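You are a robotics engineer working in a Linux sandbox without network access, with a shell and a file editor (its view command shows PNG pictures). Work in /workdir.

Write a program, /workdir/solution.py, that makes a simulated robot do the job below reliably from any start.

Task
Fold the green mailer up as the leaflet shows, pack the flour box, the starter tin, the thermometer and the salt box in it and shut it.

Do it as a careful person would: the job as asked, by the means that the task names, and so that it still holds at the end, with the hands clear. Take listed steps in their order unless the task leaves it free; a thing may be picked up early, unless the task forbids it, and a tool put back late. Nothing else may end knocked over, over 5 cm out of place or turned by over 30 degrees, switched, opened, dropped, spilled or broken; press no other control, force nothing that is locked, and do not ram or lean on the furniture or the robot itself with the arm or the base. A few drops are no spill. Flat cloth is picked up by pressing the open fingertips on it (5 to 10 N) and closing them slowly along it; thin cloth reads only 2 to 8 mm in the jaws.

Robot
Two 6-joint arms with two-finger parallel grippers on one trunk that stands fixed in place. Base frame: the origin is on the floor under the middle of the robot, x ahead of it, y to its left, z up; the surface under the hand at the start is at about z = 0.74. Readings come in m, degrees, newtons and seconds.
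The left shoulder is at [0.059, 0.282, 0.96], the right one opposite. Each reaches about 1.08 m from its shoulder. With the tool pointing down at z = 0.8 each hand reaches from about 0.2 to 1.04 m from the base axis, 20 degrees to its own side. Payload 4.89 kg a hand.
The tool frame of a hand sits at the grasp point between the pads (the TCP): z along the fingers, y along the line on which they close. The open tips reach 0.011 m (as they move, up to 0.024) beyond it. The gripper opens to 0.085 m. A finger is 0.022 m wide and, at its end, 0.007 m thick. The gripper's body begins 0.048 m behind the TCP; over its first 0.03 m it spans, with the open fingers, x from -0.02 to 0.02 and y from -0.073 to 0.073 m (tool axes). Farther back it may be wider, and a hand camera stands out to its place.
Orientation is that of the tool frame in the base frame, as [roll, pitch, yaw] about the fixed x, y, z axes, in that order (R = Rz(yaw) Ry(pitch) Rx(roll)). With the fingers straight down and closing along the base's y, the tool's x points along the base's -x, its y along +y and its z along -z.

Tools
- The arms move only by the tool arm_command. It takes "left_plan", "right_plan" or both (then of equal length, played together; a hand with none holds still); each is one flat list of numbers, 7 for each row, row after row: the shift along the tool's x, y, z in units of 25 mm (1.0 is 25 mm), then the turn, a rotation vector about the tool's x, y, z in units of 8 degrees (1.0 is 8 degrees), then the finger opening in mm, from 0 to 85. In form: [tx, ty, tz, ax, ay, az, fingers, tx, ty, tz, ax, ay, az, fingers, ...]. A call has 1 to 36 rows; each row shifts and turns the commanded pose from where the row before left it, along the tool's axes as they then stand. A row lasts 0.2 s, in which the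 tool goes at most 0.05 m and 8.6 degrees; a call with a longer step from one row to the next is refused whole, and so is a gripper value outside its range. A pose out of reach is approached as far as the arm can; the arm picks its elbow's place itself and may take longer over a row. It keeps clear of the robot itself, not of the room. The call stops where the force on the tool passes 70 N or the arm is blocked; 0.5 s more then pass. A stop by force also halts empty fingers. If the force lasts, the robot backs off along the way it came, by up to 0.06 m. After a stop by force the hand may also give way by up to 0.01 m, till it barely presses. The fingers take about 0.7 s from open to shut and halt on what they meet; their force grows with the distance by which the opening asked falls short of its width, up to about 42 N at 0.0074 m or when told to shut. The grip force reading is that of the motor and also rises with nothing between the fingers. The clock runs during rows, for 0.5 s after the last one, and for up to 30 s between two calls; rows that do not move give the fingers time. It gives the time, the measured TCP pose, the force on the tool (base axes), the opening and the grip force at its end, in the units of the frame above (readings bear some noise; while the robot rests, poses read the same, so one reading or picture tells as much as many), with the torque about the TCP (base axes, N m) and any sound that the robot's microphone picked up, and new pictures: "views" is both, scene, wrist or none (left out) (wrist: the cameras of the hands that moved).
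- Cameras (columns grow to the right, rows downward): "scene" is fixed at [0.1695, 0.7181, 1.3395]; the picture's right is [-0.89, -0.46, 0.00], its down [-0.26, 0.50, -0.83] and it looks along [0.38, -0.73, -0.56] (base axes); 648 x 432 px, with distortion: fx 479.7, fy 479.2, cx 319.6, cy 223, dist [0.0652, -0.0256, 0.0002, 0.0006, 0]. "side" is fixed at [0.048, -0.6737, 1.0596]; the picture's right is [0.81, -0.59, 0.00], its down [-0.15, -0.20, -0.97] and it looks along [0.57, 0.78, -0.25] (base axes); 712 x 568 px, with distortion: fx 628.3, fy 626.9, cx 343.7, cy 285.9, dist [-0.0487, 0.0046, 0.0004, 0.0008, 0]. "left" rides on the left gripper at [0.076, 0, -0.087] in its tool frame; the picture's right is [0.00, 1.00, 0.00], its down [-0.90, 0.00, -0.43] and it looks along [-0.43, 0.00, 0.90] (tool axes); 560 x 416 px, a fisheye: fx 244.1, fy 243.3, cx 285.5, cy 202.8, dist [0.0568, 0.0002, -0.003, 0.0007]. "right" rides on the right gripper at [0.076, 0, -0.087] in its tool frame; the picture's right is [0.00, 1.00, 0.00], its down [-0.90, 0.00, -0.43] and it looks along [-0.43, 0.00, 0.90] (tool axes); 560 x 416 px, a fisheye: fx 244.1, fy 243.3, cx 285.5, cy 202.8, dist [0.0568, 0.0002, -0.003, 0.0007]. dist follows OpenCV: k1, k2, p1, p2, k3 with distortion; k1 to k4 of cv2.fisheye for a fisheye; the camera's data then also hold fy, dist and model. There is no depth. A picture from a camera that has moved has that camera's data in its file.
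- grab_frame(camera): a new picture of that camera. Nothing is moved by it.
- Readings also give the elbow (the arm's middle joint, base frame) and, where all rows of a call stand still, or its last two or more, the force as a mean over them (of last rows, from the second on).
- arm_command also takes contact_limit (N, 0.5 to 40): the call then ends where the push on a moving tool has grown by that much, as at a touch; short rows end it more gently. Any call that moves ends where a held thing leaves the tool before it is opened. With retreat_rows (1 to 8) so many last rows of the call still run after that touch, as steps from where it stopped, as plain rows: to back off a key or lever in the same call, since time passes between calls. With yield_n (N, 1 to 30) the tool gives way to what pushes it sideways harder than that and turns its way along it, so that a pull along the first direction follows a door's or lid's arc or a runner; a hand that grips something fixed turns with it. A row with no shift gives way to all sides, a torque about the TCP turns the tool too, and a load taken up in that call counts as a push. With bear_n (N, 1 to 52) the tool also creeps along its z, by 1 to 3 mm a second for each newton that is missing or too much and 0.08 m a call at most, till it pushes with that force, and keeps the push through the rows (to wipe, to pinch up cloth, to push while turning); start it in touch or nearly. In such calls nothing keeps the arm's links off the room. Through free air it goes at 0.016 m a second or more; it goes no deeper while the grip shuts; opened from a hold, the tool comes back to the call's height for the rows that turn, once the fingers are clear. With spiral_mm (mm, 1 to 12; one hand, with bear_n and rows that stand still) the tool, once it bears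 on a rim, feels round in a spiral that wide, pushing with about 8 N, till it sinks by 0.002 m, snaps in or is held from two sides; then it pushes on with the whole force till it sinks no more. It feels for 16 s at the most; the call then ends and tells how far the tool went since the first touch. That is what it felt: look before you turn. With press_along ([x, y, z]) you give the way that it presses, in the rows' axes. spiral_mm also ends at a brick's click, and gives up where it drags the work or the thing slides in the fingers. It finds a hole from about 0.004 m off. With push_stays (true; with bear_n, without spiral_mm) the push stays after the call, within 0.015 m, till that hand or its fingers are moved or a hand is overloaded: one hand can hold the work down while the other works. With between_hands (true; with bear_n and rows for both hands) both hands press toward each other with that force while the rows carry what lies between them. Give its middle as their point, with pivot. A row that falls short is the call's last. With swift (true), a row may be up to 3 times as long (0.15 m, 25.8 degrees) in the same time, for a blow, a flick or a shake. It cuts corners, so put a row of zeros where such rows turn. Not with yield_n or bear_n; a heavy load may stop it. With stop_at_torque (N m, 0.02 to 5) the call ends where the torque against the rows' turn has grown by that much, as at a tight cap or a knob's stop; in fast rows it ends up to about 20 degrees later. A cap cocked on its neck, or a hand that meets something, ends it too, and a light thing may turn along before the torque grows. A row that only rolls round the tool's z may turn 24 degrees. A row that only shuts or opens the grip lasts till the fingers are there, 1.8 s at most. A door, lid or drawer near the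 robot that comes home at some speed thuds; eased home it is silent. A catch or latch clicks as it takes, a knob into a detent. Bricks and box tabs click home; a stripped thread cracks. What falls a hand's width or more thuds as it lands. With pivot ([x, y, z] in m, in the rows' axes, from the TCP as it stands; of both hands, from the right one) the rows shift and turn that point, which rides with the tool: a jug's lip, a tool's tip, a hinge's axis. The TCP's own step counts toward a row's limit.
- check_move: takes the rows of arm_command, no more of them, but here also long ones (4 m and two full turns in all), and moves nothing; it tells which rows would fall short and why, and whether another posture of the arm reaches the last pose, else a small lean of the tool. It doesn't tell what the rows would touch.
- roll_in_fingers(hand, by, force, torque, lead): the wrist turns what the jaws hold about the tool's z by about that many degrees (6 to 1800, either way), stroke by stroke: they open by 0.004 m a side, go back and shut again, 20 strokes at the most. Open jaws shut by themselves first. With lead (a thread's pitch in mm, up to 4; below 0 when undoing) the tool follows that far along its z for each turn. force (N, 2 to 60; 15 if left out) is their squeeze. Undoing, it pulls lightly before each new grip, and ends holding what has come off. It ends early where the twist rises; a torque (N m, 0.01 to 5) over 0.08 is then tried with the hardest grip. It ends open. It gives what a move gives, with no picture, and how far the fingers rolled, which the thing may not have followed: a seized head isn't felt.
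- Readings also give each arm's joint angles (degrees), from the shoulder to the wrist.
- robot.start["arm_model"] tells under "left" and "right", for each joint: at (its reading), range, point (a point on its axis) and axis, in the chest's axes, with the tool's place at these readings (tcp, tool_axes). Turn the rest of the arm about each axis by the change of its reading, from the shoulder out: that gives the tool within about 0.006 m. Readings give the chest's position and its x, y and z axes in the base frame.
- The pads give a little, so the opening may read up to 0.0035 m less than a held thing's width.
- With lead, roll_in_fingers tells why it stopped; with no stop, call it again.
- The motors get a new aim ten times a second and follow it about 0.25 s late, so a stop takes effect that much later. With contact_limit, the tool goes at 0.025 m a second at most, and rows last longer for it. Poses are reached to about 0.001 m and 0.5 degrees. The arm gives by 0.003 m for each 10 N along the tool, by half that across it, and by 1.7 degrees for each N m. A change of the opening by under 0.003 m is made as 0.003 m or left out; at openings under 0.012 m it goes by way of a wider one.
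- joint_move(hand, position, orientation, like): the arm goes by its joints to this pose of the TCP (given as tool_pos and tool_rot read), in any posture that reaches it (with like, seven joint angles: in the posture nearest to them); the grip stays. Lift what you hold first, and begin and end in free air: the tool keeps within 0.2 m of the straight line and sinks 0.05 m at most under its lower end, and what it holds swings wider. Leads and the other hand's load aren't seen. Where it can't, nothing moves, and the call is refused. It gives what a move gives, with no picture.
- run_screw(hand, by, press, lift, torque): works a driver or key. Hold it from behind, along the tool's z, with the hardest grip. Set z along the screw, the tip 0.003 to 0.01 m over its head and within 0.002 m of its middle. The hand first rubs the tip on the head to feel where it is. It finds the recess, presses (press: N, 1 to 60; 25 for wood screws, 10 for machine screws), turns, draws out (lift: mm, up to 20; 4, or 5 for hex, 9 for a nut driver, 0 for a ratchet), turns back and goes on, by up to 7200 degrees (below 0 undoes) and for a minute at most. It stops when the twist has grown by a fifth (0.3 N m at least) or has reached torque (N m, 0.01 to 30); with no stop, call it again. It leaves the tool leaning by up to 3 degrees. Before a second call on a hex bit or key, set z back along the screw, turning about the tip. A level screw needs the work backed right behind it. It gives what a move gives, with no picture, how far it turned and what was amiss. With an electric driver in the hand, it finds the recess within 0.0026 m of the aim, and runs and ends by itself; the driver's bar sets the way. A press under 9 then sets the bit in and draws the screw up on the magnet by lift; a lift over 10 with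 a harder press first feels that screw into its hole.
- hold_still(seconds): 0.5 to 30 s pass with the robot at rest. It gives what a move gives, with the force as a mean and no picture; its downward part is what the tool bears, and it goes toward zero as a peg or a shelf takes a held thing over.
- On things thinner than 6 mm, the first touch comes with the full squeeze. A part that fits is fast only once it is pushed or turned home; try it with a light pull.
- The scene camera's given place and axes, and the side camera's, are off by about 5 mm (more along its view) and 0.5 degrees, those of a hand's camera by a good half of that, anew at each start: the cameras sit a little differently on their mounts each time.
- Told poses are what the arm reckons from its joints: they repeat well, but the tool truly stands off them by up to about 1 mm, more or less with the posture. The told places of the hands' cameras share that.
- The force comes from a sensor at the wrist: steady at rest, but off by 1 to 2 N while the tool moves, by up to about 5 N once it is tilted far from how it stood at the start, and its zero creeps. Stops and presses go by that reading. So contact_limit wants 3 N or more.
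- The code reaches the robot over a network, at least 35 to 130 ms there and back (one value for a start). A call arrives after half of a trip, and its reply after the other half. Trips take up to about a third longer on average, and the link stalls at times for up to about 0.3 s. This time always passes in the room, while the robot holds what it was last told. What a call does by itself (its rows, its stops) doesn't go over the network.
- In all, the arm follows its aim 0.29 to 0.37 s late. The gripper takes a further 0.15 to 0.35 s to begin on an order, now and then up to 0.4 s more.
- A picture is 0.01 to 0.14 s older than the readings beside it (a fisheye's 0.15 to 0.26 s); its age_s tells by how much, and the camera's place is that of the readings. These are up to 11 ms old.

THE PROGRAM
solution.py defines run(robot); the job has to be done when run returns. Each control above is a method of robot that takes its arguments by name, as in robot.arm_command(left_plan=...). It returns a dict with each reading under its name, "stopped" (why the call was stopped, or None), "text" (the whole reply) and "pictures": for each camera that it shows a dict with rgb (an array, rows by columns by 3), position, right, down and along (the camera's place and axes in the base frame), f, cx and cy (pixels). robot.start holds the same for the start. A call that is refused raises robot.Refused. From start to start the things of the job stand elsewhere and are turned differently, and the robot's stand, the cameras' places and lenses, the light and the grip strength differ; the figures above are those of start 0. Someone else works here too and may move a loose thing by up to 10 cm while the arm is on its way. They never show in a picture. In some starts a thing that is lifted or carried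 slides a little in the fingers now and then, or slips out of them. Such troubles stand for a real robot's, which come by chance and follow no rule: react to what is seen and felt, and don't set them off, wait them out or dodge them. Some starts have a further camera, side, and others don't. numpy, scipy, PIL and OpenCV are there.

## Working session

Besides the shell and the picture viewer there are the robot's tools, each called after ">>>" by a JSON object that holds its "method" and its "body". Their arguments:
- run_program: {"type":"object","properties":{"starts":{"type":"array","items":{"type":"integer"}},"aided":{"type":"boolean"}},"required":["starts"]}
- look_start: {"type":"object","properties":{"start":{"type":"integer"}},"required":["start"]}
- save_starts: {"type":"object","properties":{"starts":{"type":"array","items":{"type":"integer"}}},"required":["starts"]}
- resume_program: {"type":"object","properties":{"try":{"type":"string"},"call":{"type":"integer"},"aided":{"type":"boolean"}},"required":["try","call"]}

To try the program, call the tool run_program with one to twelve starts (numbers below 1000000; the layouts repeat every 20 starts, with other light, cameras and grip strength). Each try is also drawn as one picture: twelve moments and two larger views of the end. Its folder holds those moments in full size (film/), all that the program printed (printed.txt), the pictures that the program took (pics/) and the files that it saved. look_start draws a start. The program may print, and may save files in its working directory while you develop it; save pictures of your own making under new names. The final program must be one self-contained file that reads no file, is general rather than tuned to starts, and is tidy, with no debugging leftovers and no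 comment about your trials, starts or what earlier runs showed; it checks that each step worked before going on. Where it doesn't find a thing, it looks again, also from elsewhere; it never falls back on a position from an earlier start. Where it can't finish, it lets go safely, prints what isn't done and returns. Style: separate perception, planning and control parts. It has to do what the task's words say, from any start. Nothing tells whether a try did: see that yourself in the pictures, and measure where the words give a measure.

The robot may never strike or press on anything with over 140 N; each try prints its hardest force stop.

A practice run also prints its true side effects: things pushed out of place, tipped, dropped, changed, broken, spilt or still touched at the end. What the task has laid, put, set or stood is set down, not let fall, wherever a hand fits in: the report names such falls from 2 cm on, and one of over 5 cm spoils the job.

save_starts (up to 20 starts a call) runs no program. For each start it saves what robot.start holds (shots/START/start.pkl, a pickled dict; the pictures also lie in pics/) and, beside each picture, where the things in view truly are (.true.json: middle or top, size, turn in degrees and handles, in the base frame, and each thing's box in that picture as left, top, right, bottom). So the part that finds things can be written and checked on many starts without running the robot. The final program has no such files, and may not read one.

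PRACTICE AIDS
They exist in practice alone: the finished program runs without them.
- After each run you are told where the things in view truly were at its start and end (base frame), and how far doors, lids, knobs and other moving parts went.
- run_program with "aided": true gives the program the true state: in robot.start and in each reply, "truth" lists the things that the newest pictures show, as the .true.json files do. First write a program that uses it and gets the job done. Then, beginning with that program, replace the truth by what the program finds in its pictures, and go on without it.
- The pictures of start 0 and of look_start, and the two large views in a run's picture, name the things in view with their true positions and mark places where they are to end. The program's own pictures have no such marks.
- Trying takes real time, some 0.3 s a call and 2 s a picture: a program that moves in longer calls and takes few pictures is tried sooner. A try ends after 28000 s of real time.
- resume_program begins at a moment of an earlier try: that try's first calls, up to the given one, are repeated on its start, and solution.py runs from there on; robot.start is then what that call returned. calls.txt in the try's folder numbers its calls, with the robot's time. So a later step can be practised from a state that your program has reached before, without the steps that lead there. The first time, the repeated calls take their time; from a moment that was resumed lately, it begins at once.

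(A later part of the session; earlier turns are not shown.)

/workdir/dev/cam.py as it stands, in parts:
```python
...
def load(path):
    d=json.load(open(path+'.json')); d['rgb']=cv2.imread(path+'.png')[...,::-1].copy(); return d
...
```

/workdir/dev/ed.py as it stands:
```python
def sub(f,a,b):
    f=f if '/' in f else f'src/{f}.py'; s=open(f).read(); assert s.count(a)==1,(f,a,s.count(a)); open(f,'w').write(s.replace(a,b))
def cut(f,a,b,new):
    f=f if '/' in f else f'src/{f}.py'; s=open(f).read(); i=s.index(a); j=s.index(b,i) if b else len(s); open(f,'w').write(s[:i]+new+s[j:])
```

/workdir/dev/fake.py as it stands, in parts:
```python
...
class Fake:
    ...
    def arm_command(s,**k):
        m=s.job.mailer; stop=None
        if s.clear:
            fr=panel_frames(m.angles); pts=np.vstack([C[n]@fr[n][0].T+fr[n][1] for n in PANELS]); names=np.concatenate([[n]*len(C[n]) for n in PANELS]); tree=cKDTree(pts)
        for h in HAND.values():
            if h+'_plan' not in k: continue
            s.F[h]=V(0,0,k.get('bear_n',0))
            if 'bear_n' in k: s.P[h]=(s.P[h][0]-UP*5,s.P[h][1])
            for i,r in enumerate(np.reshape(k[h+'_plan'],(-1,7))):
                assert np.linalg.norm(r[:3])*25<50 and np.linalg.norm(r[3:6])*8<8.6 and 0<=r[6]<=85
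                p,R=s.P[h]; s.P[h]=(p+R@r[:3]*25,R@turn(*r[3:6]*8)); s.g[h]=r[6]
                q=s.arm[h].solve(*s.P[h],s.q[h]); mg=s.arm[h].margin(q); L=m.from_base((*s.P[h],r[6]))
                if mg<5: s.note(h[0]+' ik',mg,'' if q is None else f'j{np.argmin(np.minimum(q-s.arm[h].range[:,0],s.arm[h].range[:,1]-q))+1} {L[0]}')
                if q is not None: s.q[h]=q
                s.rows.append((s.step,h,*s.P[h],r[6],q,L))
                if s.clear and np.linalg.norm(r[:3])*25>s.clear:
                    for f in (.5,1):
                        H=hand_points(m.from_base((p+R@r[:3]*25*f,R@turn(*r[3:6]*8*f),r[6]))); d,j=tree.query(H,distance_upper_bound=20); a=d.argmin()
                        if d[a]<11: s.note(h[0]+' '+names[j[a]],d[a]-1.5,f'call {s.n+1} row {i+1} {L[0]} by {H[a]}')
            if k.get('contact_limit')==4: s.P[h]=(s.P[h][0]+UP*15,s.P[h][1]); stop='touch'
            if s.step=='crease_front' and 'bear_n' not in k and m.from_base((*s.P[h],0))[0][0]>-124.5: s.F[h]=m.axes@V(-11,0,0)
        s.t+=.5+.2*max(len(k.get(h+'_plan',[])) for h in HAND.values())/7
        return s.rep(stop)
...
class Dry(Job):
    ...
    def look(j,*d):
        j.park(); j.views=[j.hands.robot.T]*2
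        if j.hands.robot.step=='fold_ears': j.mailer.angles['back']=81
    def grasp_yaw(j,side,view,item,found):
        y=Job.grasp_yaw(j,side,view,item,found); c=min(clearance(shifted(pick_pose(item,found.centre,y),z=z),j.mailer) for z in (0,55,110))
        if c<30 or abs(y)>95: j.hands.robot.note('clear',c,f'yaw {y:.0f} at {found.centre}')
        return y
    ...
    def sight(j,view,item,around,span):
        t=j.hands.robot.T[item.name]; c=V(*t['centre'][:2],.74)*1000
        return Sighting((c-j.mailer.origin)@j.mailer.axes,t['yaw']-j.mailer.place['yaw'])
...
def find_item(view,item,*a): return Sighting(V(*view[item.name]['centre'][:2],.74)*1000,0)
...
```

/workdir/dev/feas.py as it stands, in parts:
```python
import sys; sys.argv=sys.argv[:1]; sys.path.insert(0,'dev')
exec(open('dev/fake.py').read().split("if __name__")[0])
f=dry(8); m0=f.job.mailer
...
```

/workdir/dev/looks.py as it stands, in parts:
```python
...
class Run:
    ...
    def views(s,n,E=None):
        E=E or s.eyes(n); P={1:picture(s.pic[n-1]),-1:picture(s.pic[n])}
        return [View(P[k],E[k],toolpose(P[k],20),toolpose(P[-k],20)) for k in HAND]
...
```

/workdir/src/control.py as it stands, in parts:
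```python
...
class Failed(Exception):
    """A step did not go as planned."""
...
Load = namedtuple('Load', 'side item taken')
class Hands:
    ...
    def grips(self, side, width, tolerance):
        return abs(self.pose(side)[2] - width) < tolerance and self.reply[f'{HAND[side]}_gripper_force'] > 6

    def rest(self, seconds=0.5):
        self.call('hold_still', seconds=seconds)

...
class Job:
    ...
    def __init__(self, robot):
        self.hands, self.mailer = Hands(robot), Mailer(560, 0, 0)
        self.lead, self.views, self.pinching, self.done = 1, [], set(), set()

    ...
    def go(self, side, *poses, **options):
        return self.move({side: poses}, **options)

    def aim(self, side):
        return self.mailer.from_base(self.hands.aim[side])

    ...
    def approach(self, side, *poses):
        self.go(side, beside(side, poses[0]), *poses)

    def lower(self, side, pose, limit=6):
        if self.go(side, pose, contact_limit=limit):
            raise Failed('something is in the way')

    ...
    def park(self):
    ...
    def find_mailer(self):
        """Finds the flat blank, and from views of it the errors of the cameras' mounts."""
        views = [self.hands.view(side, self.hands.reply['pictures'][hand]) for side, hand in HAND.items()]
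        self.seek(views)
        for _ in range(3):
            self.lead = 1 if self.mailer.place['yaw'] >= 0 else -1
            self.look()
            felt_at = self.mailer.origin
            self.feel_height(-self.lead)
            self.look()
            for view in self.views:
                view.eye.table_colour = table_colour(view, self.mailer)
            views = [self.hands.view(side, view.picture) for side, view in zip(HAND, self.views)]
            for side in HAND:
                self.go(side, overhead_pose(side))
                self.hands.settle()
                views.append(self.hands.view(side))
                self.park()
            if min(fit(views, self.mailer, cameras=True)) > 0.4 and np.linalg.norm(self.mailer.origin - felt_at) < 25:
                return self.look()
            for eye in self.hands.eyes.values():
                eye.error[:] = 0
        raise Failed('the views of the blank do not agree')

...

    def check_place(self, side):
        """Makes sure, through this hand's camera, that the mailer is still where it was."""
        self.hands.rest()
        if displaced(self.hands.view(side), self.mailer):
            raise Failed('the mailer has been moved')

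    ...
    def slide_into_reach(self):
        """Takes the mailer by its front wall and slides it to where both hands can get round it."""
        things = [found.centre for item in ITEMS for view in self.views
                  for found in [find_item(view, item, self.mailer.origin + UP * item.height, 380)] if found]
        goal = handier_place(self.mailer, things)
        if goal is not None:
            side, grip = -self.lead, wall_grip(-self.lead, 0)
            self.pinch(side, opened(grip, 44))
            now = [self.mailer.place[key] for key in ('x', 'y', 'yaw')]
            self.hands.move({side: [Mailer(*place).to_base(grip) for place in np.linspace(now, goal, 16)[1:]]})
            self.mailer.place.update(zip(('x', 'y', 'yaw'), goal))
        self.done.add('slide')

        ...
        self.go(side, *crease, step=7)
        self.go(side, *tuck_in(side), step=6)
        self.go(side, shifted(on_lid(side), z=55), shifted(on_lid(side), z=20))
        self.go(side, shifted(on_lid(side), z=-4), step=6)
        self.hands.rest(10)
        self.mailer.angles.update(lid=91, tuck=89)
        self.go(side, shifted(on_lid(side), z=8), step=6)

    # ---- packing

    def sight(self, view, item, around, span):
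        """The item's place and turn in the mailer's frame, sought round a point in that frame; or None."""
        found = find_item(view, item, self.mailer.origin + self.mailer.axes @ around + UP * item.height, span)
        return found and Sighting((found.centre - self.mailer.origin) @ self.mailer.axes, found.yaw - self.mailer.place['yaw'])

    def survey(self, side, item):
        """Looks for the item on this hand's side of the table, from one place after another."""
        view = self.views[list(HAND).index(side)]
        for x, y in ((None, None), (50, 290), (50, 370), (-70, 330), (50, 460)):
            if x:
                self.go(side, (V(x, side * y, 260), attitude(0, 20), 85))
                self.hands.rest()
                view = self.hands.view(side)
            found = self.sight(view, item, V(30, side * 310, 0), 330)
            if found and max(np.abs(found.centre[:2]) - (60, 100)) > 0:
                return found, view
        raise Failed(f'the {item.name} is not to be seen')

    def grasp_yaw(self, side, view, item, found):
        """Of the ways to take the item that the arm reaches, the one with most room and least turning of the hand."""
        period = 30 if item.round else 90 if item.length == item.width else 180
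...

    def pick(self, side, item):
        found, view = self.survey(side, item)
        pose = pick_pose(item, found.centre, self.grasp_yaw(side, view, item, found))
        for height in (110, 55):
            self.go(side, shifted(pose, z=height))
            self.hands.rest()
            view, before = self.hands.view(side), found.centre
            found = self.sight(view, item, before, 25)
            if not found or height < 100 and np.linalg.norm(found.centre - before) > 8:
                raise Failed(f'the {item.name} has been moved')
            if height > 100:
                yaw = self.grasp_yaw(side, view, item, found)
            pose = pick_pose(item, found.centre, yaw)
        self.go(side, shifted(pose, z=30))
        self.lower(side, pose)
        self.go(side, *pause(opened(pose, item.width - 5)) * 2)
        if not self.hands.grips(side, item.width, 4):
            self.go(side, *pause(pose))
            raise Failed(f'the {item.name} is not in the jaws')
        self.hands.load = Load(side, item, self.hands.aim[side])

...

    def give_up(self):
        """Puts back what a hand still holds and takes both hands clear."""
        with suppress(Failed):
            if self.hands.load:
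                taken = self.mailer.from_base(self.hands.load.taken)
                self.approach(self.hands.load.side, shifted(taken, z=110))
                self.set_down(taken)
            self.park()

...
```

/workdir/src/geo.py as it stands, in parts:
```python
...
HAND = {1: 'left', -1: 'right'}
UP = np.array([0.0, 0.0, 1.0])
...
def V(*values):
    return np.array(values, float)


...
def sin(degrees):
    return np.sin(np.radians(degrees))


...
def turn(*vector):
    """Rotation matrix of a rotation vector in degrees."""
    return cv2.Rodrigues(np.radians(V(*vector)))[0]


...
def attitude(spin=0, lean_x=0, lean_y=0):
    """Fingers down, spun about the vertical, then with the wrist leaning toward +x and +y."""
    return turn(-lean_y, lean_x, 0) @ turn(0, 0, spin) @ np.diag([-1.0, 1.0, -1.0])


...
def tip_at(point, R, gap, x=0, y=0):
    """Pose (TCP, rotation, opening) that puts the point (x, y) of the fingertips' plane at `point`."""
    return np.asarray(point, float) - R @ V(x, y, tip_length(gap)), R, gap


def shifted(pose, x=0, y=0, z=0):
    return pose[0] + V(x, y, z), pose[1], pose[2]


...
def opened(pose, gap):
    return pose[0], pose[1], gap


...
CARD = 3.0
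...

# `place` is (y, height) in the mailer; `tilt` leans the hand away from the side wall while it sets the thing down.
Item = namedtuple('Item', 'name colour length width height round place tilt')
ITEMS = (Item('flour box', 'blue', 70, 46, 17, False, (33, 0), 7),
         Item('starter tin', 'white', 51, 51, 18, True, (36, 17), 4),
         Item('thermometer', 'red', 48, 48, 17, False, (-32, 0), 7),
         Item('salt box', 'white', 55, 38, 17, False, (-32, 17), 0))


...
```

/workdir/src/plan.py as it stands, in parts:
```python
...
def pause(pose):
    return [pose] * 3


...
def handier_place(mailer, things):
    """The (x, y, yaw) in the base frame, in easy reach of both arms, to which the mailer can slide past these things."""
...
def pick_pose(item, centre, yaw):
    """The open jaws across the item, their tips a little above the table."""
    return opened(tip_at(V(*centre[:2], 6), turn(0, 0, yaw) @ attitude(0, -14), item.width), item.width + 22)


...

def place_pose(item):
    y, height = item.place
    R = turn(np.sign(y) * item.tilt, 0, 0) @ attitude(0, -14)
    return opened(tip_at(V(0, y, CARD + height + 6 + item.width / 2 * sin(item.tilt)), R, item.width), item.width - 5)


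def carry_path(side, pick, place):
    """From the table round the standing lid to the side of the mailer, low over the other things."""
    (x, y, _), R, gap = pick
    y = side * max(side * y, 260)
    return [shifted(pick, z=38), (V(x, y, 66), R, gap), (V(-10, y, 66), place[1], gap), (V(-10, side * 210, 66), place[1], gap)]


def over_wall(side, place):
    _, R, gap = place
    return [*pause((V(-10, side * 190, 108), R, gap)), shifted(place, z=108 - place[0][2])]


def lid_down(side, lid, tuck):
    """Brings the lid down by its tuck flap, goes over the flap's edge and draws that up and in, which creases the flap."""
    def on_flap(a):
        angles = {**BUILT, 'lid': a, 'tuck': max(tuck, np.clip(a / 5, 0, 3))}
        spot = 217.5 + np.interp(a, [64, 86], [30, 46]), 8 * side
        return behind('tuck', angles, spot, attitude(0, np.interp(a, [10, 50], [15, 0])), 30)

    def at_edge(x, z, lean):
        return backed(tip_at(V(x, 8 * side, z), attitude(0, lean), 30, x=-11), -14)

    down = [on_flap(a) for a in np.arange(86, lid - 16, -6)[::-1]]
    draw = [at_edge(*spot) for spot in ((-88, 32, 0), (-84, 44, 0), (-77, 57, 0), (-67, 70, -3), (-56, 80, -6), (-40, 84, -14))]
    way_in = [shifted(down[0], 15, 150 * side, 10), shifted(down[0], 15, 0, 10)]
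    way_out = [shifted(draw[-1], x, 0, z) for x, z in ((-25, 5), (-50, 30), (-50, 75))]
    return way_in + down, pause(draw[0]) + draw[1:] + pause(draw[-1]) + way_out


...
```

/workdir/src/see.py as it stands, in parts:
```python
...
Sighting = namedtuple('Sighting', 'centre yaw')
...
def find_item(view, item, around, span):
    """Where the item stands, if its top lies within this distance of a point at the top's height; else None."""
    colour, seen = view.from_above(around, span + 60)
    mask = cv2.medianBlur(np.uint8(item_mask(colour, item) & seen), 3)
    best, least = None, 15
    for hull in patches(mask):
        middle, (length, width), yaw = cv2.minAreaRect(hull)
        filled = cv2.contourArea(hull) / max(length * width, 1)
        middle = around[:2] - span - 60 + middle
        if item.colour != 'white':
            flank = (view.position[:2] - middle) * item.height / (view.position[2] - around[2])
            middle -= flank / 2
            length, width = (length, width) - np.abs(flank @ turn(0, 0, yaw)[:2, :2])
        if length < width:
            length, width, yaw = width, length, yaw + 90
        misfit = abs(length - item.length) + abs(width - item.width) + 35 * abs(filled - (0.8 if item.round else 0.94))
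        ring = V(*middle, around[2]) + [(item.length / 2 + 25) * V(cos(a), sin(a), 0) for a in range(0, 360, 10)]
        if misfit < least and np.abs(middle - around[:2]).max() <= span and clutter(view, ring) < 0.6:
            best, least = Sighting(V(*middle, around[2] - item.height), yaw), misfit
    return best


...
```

```bash
cd /workdir; python3 - <<'E'
exec(open('dev/ed.py').read())
sub('see',"(view.position[:2] - middle) * item.height / (view.position[2] - around[2])","(view.position[:2] - middle) * item.height / 2 / (view.position[2] - around[2])")
sub('geo',"""# `place` is (y, height) in the mailer; `tilt` leans the hand away from the side wall while it sets the thing down.
Item = namedtuple('Item', 'name colour length width height round place tilt')
ITEMS = (Item('flour box', 'blue', 70, 46, 17, False, (33, 0), 7),
         Item('starter tin', 'white', 51, 51, 18, True, (36, 17), 4),
         Item('thermometer', 'red', 48, 48, 17, False, (-32, 0), 7),
         Item('salt box', 'white', 55, 38, 17, False, (-32, 17), 0))
""","""# Each thing goes into the mailer on its `side`, `offset` from the middle and `level` above the base.
# `tilt` leans the hand away from the side wall while it sets the thing down.
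Item = namedtuple('Item', 'name colour length width height round side offset level tilt')
ITEMS = (Item('flour box', 'blue', 70, 46, 17, False, 1, 33, 0, 7),
         Item('starter tin', 'white', 51, 51, 18, True, 1, 36, 17, 4),
         Item('thermometer', 'red', 48, 48, 17, False, -1, 32, 0, 7),
         Item('salt box', 'white', 55, 38, 17, False, -1, 32, 17, 0))
""")
cut('plan','def place_pose','def lid_down','''def place_pose(item):
    R = turn(item.side * item.tilt, 0, 0) @ attitude(0, -14)
    tips = V(0, item.side * item.offset, CARD + item.level + 6 + item.width / 2 * sin(item.tilt))
    return opened(tip_at(tips, R, item.width), item.width - 5)


def carry_path(side, pick, place):
    """From the table round the standing lid to the side of the mailer, low over the other things."""
    (x, y, _), R, gap = pick
    y = side * max(side * y, 260)
    return [shifted(pick, z=38), (V(x, y, 66), R, gap), (V(-10, y, 66), place[1], gap), by_wall(side, place, 66)]


def by_wall(side, place, height):
    return V(-10, side * 200, height), *place[1:]


''')
sub('control',"        self.lead, self.views, self.pinching, self.done = 1, [], set(), set()","        self.lead, self.views, self.things, self.pinching, self.done = 1, [], {}, set(), set()")
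sub('control',"""                return self.look()
            for eye""","""                self.note_things(views)
                return self.look()
            for eye""")
sub('control',"""        things = [found.centre for item in ITEMS for view in self.views
                  for found in [find_item(view, item, self.mailer.origin + UP * item.height, 380)] if found]
        goal = handier_place(self.mailer, things)
""","""        self.note_things(self.views)
        goal = handier_place(self.mailer, list(self.things.values()))
""")
sub('control',"""    def check_place(self""",'''    def sight(self, view, item, around, span):
        """The item's place and turn in the mailer's frame, sought round a point in that frame; or None."""
        found = find_item(view, item, self.mailer.origin + self.mailer.axes @ around + UP * item.height, span)
        return found and Sighting((found.centre - self.mailer.origin) @ self.mailer.axes, found.yaw - self.mailer.place['yaw'])

    def note_things(self, views):
        for item in ITEMS:
            for view in views:
                found = find_item(view, item, self.mailer.origin + V(90, item.side * 310, item.height), 250)
                if found:
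                    self.things[item.name] = found.centre

    def check_place(self''')
cut('control',"    # ---- packing","    def grasp_yaw",'''    # ---- packing

    def sightings(self, side, item):
        """Looks for the item on this hand's side of the table, from one place after another."""
        view = self.views[list(HAND).index(side)]
        for spot in (None, (50, 290), (50, 370), (-70, 330), (50, 460)):
            if spot:
                self.go(side, (V(spot[0], side * spot[1], 260), attitude(0, 20), 85))
                self.hands.rest()
                view = self.hands.view(side)
            found = self.sight(view, item, V(70, side * 320, 0), 260)
            if found:
                yield found, view

''')
cut('control',"    def pick(self","    def give_up",'''    def close_in(self, side, item, found, view):
        """Comes down over a sighting, looking again on the way; gives the grasp, or None if the item isn't there."""
        yaw = self.grasp_yaw(side, view, item, found)
        for height, span in ((110, 25), (55, 8)):
            self.go(side, shifted(pick_pose(item, found.centre, yaw), z=height))
            self.hands.rest()
            view = self.hands.view(side)
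            found = self.sight(view, item, found.centre, span)
            if not found:
                return self.go(side, shifted(self.aim(side), z=200 - height))
            if height > 100:
                yaw = self.grasp_yaw(side, view, item, found)
        return pick_pose(item, found.centre, yaw)

    def pick(self, side, item):
        """Takes the item from this hand's side of the table; tells whether it was there."""
        pose = next(filter(None, (self.close_in(side, item, *sighting) for sighting in self.sightings(side, item))), None)
        if not pose:
            return False
        self.go(side, shifted(pose, z=30))
        self.lower(side, pose)
        self.go(side, *pause(opened(pose, item.width - 5)) * 2)
        if not self.hands.grips(side, item.width, 4):
            self.go(side, *pause(pose))
            raise Failed(f'the {item.name} is not in the jaws')
        self.hands.load = Load(side, item, self.hands.aim[side])
        self.go(side, *carry_path(side, self.aim(side), place_pose(item)))
        return True

    def set_down(self, pose):
        """Lowers the load toward this pose until it touches, and lets go of it."""
        side, item, _ = self.hands.load
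        if not self.go(side, shifted(pose, z=-22), contact_limit=3) or self.aim(side)[0][2] > pose[0][2] + 17:
            raise Failed(f'the {item.name} does not come to rest where it should')
        self.hands.load = None
        self.go(side, *pause(opened(self.aim(side), item.width + 5)) * 2)
        self.go(side, shifted(self.aim(side), z=90))

    def pack(self, item):
        if not self.hands.load and not self.pick(item.side, item):
            if item.name in self.taken_over_wall:
                return self.done.add(item.name)
            if not self.pick(-item.side, item):
                raise Failed(f'the {item.name} is not to be seen')
        side, place = self.hands.load.side, place_pose(item)
        self.go(side, by_wall(side, place, 66))
        self.check_place(-side)
        self.taken_over_wall.add(item.name)
        self.go(side, by_wall(side, place, 106), shifted(place, z=106 - place[0][2]), shifted(place, z=30))
        self.set_down(place)
        self.done.add(item.name)

''')
sub('control',"self.pinching, self.done = 1, [], {}, set(), set()","self.pinching, self.taken_over_wall, self.done = 1, [], {}, set(), set(), set()")
sub('control',"""                self.approach(self.hands.load.side, shifted(taken, z=110))
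""","""                self.approach(self.hands.load.side, shifted(taken, z=110), shifted(taken, z=25))
""")
sub('control',"""                return self.go(side, shifted(self.aim(side), z=200 - height))
""","""                self.go(side, shifted(self.aim(side), z=200 - height))
                return None
""")
sub('dev/fake.py',"if k.get('contact_limit')==4: s.P[h]=(s.P[h][0]+UP*15,s.P[h][1]); stop='touch'","if k.get('contact_limit') in (3,4): s.P[h]=(s.P[h][0]+UP*(15 if k['contact_limit']==4 else 22),s.P[h][1]); stop='touch'")
sub('dev/fake.py',"j.park(); j.views=[j.hands.robot.T]*2","j.park(); j.views=[j.hands.robot.T]*2")
E
python3 dev/fake.py 0 2>&1 | tail -40; ./mk dev
```

```text
0 [0.557, -0.039] -22.0 (617,1,-0) t=586 calls=265
1 [0.541, -0.031] 35.0 (556,-11,6) t=589 calls=265
     pack flour box clear 78 yaw -115 at [ 86. 245.   0.]
2 [0.611, -0.046] 23.0 (596,-6,0) t=588 calls=265
3 [0.565, 0.069] -14.0 (595,29,-0) t=585 calls=265
4 [0.588, 0.01] 18.0 (603,10,0) t=586 calls=265
5 [0.472, -0.103] -30.0 (577,-83,-0) t=591 calls=265
     raise_wall front r ik 2 j3 [ -40. -235.  190.]
6 [0.443, 0.016] 4.0 (548,36,4) t=584 calls=265
     pack salt box clear 6 yaw 5 at [ 100. -195.    0.]
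7 [0.63, -0.059] 33.0 (585,-19,0) t=585 calls=265
8 [0.596, 0.07] -4.0 (596,70,-4) t=570 calls=258
9 [0.635, 0.044] -17.0 (605,4,-3) t=586 calls=265
10 [0.537, -0.067] -8.0 (597,-7,-0) t=586 calls=265
11 [0.54, 0.008] 19.0 (600,8,0) t=589 calls=265
12 [0.458, 0.007] -4.0 (503,27,-0) t=586 calls=265
     fold_ears l ik 4 j3 [-120.  172.   94.]
     pack flour box clear 14 yaw 8 at [178. 184.   0.]
13 [0.477, 0.023] -1.0 (582,3,-0) t=586 calls=265
     pack salt box r ik 2 j3 [-210. -373.   28.]
14 [0.577, 0.071] -10.0 (577,11,-0) t=585 calls=265
     pack salt box clear 24 yaw 3 at [ 136. -173.    0.]
15 [0.578, 0.039] -29.0 (593,39,-0) t=587 calls=265
16 [0.692, -0.007] -31.0 (662,-47,-10) t=586 calls=265
17 [0.584, -0.083] 34.0 (584,-3,6) t=590 calls=265
18 [0.577, -0.027] 42.0 (607,-7,0) t=586 calls=265
19 [0.503, 0.104] -12.0 (593,84,-0) t=587 calls=265
```

```bash
cd /workdir && ls && wc -l src/*.py solution.py
```

```text
dev
lg
mk
old
pics
runs
shots
solution.py
src
start0
tmp
   529 src/control.py
   196 src/geo.py
   306 src/plan.py
   304 src/see.py
  1418 solution.py
  2753 total
```

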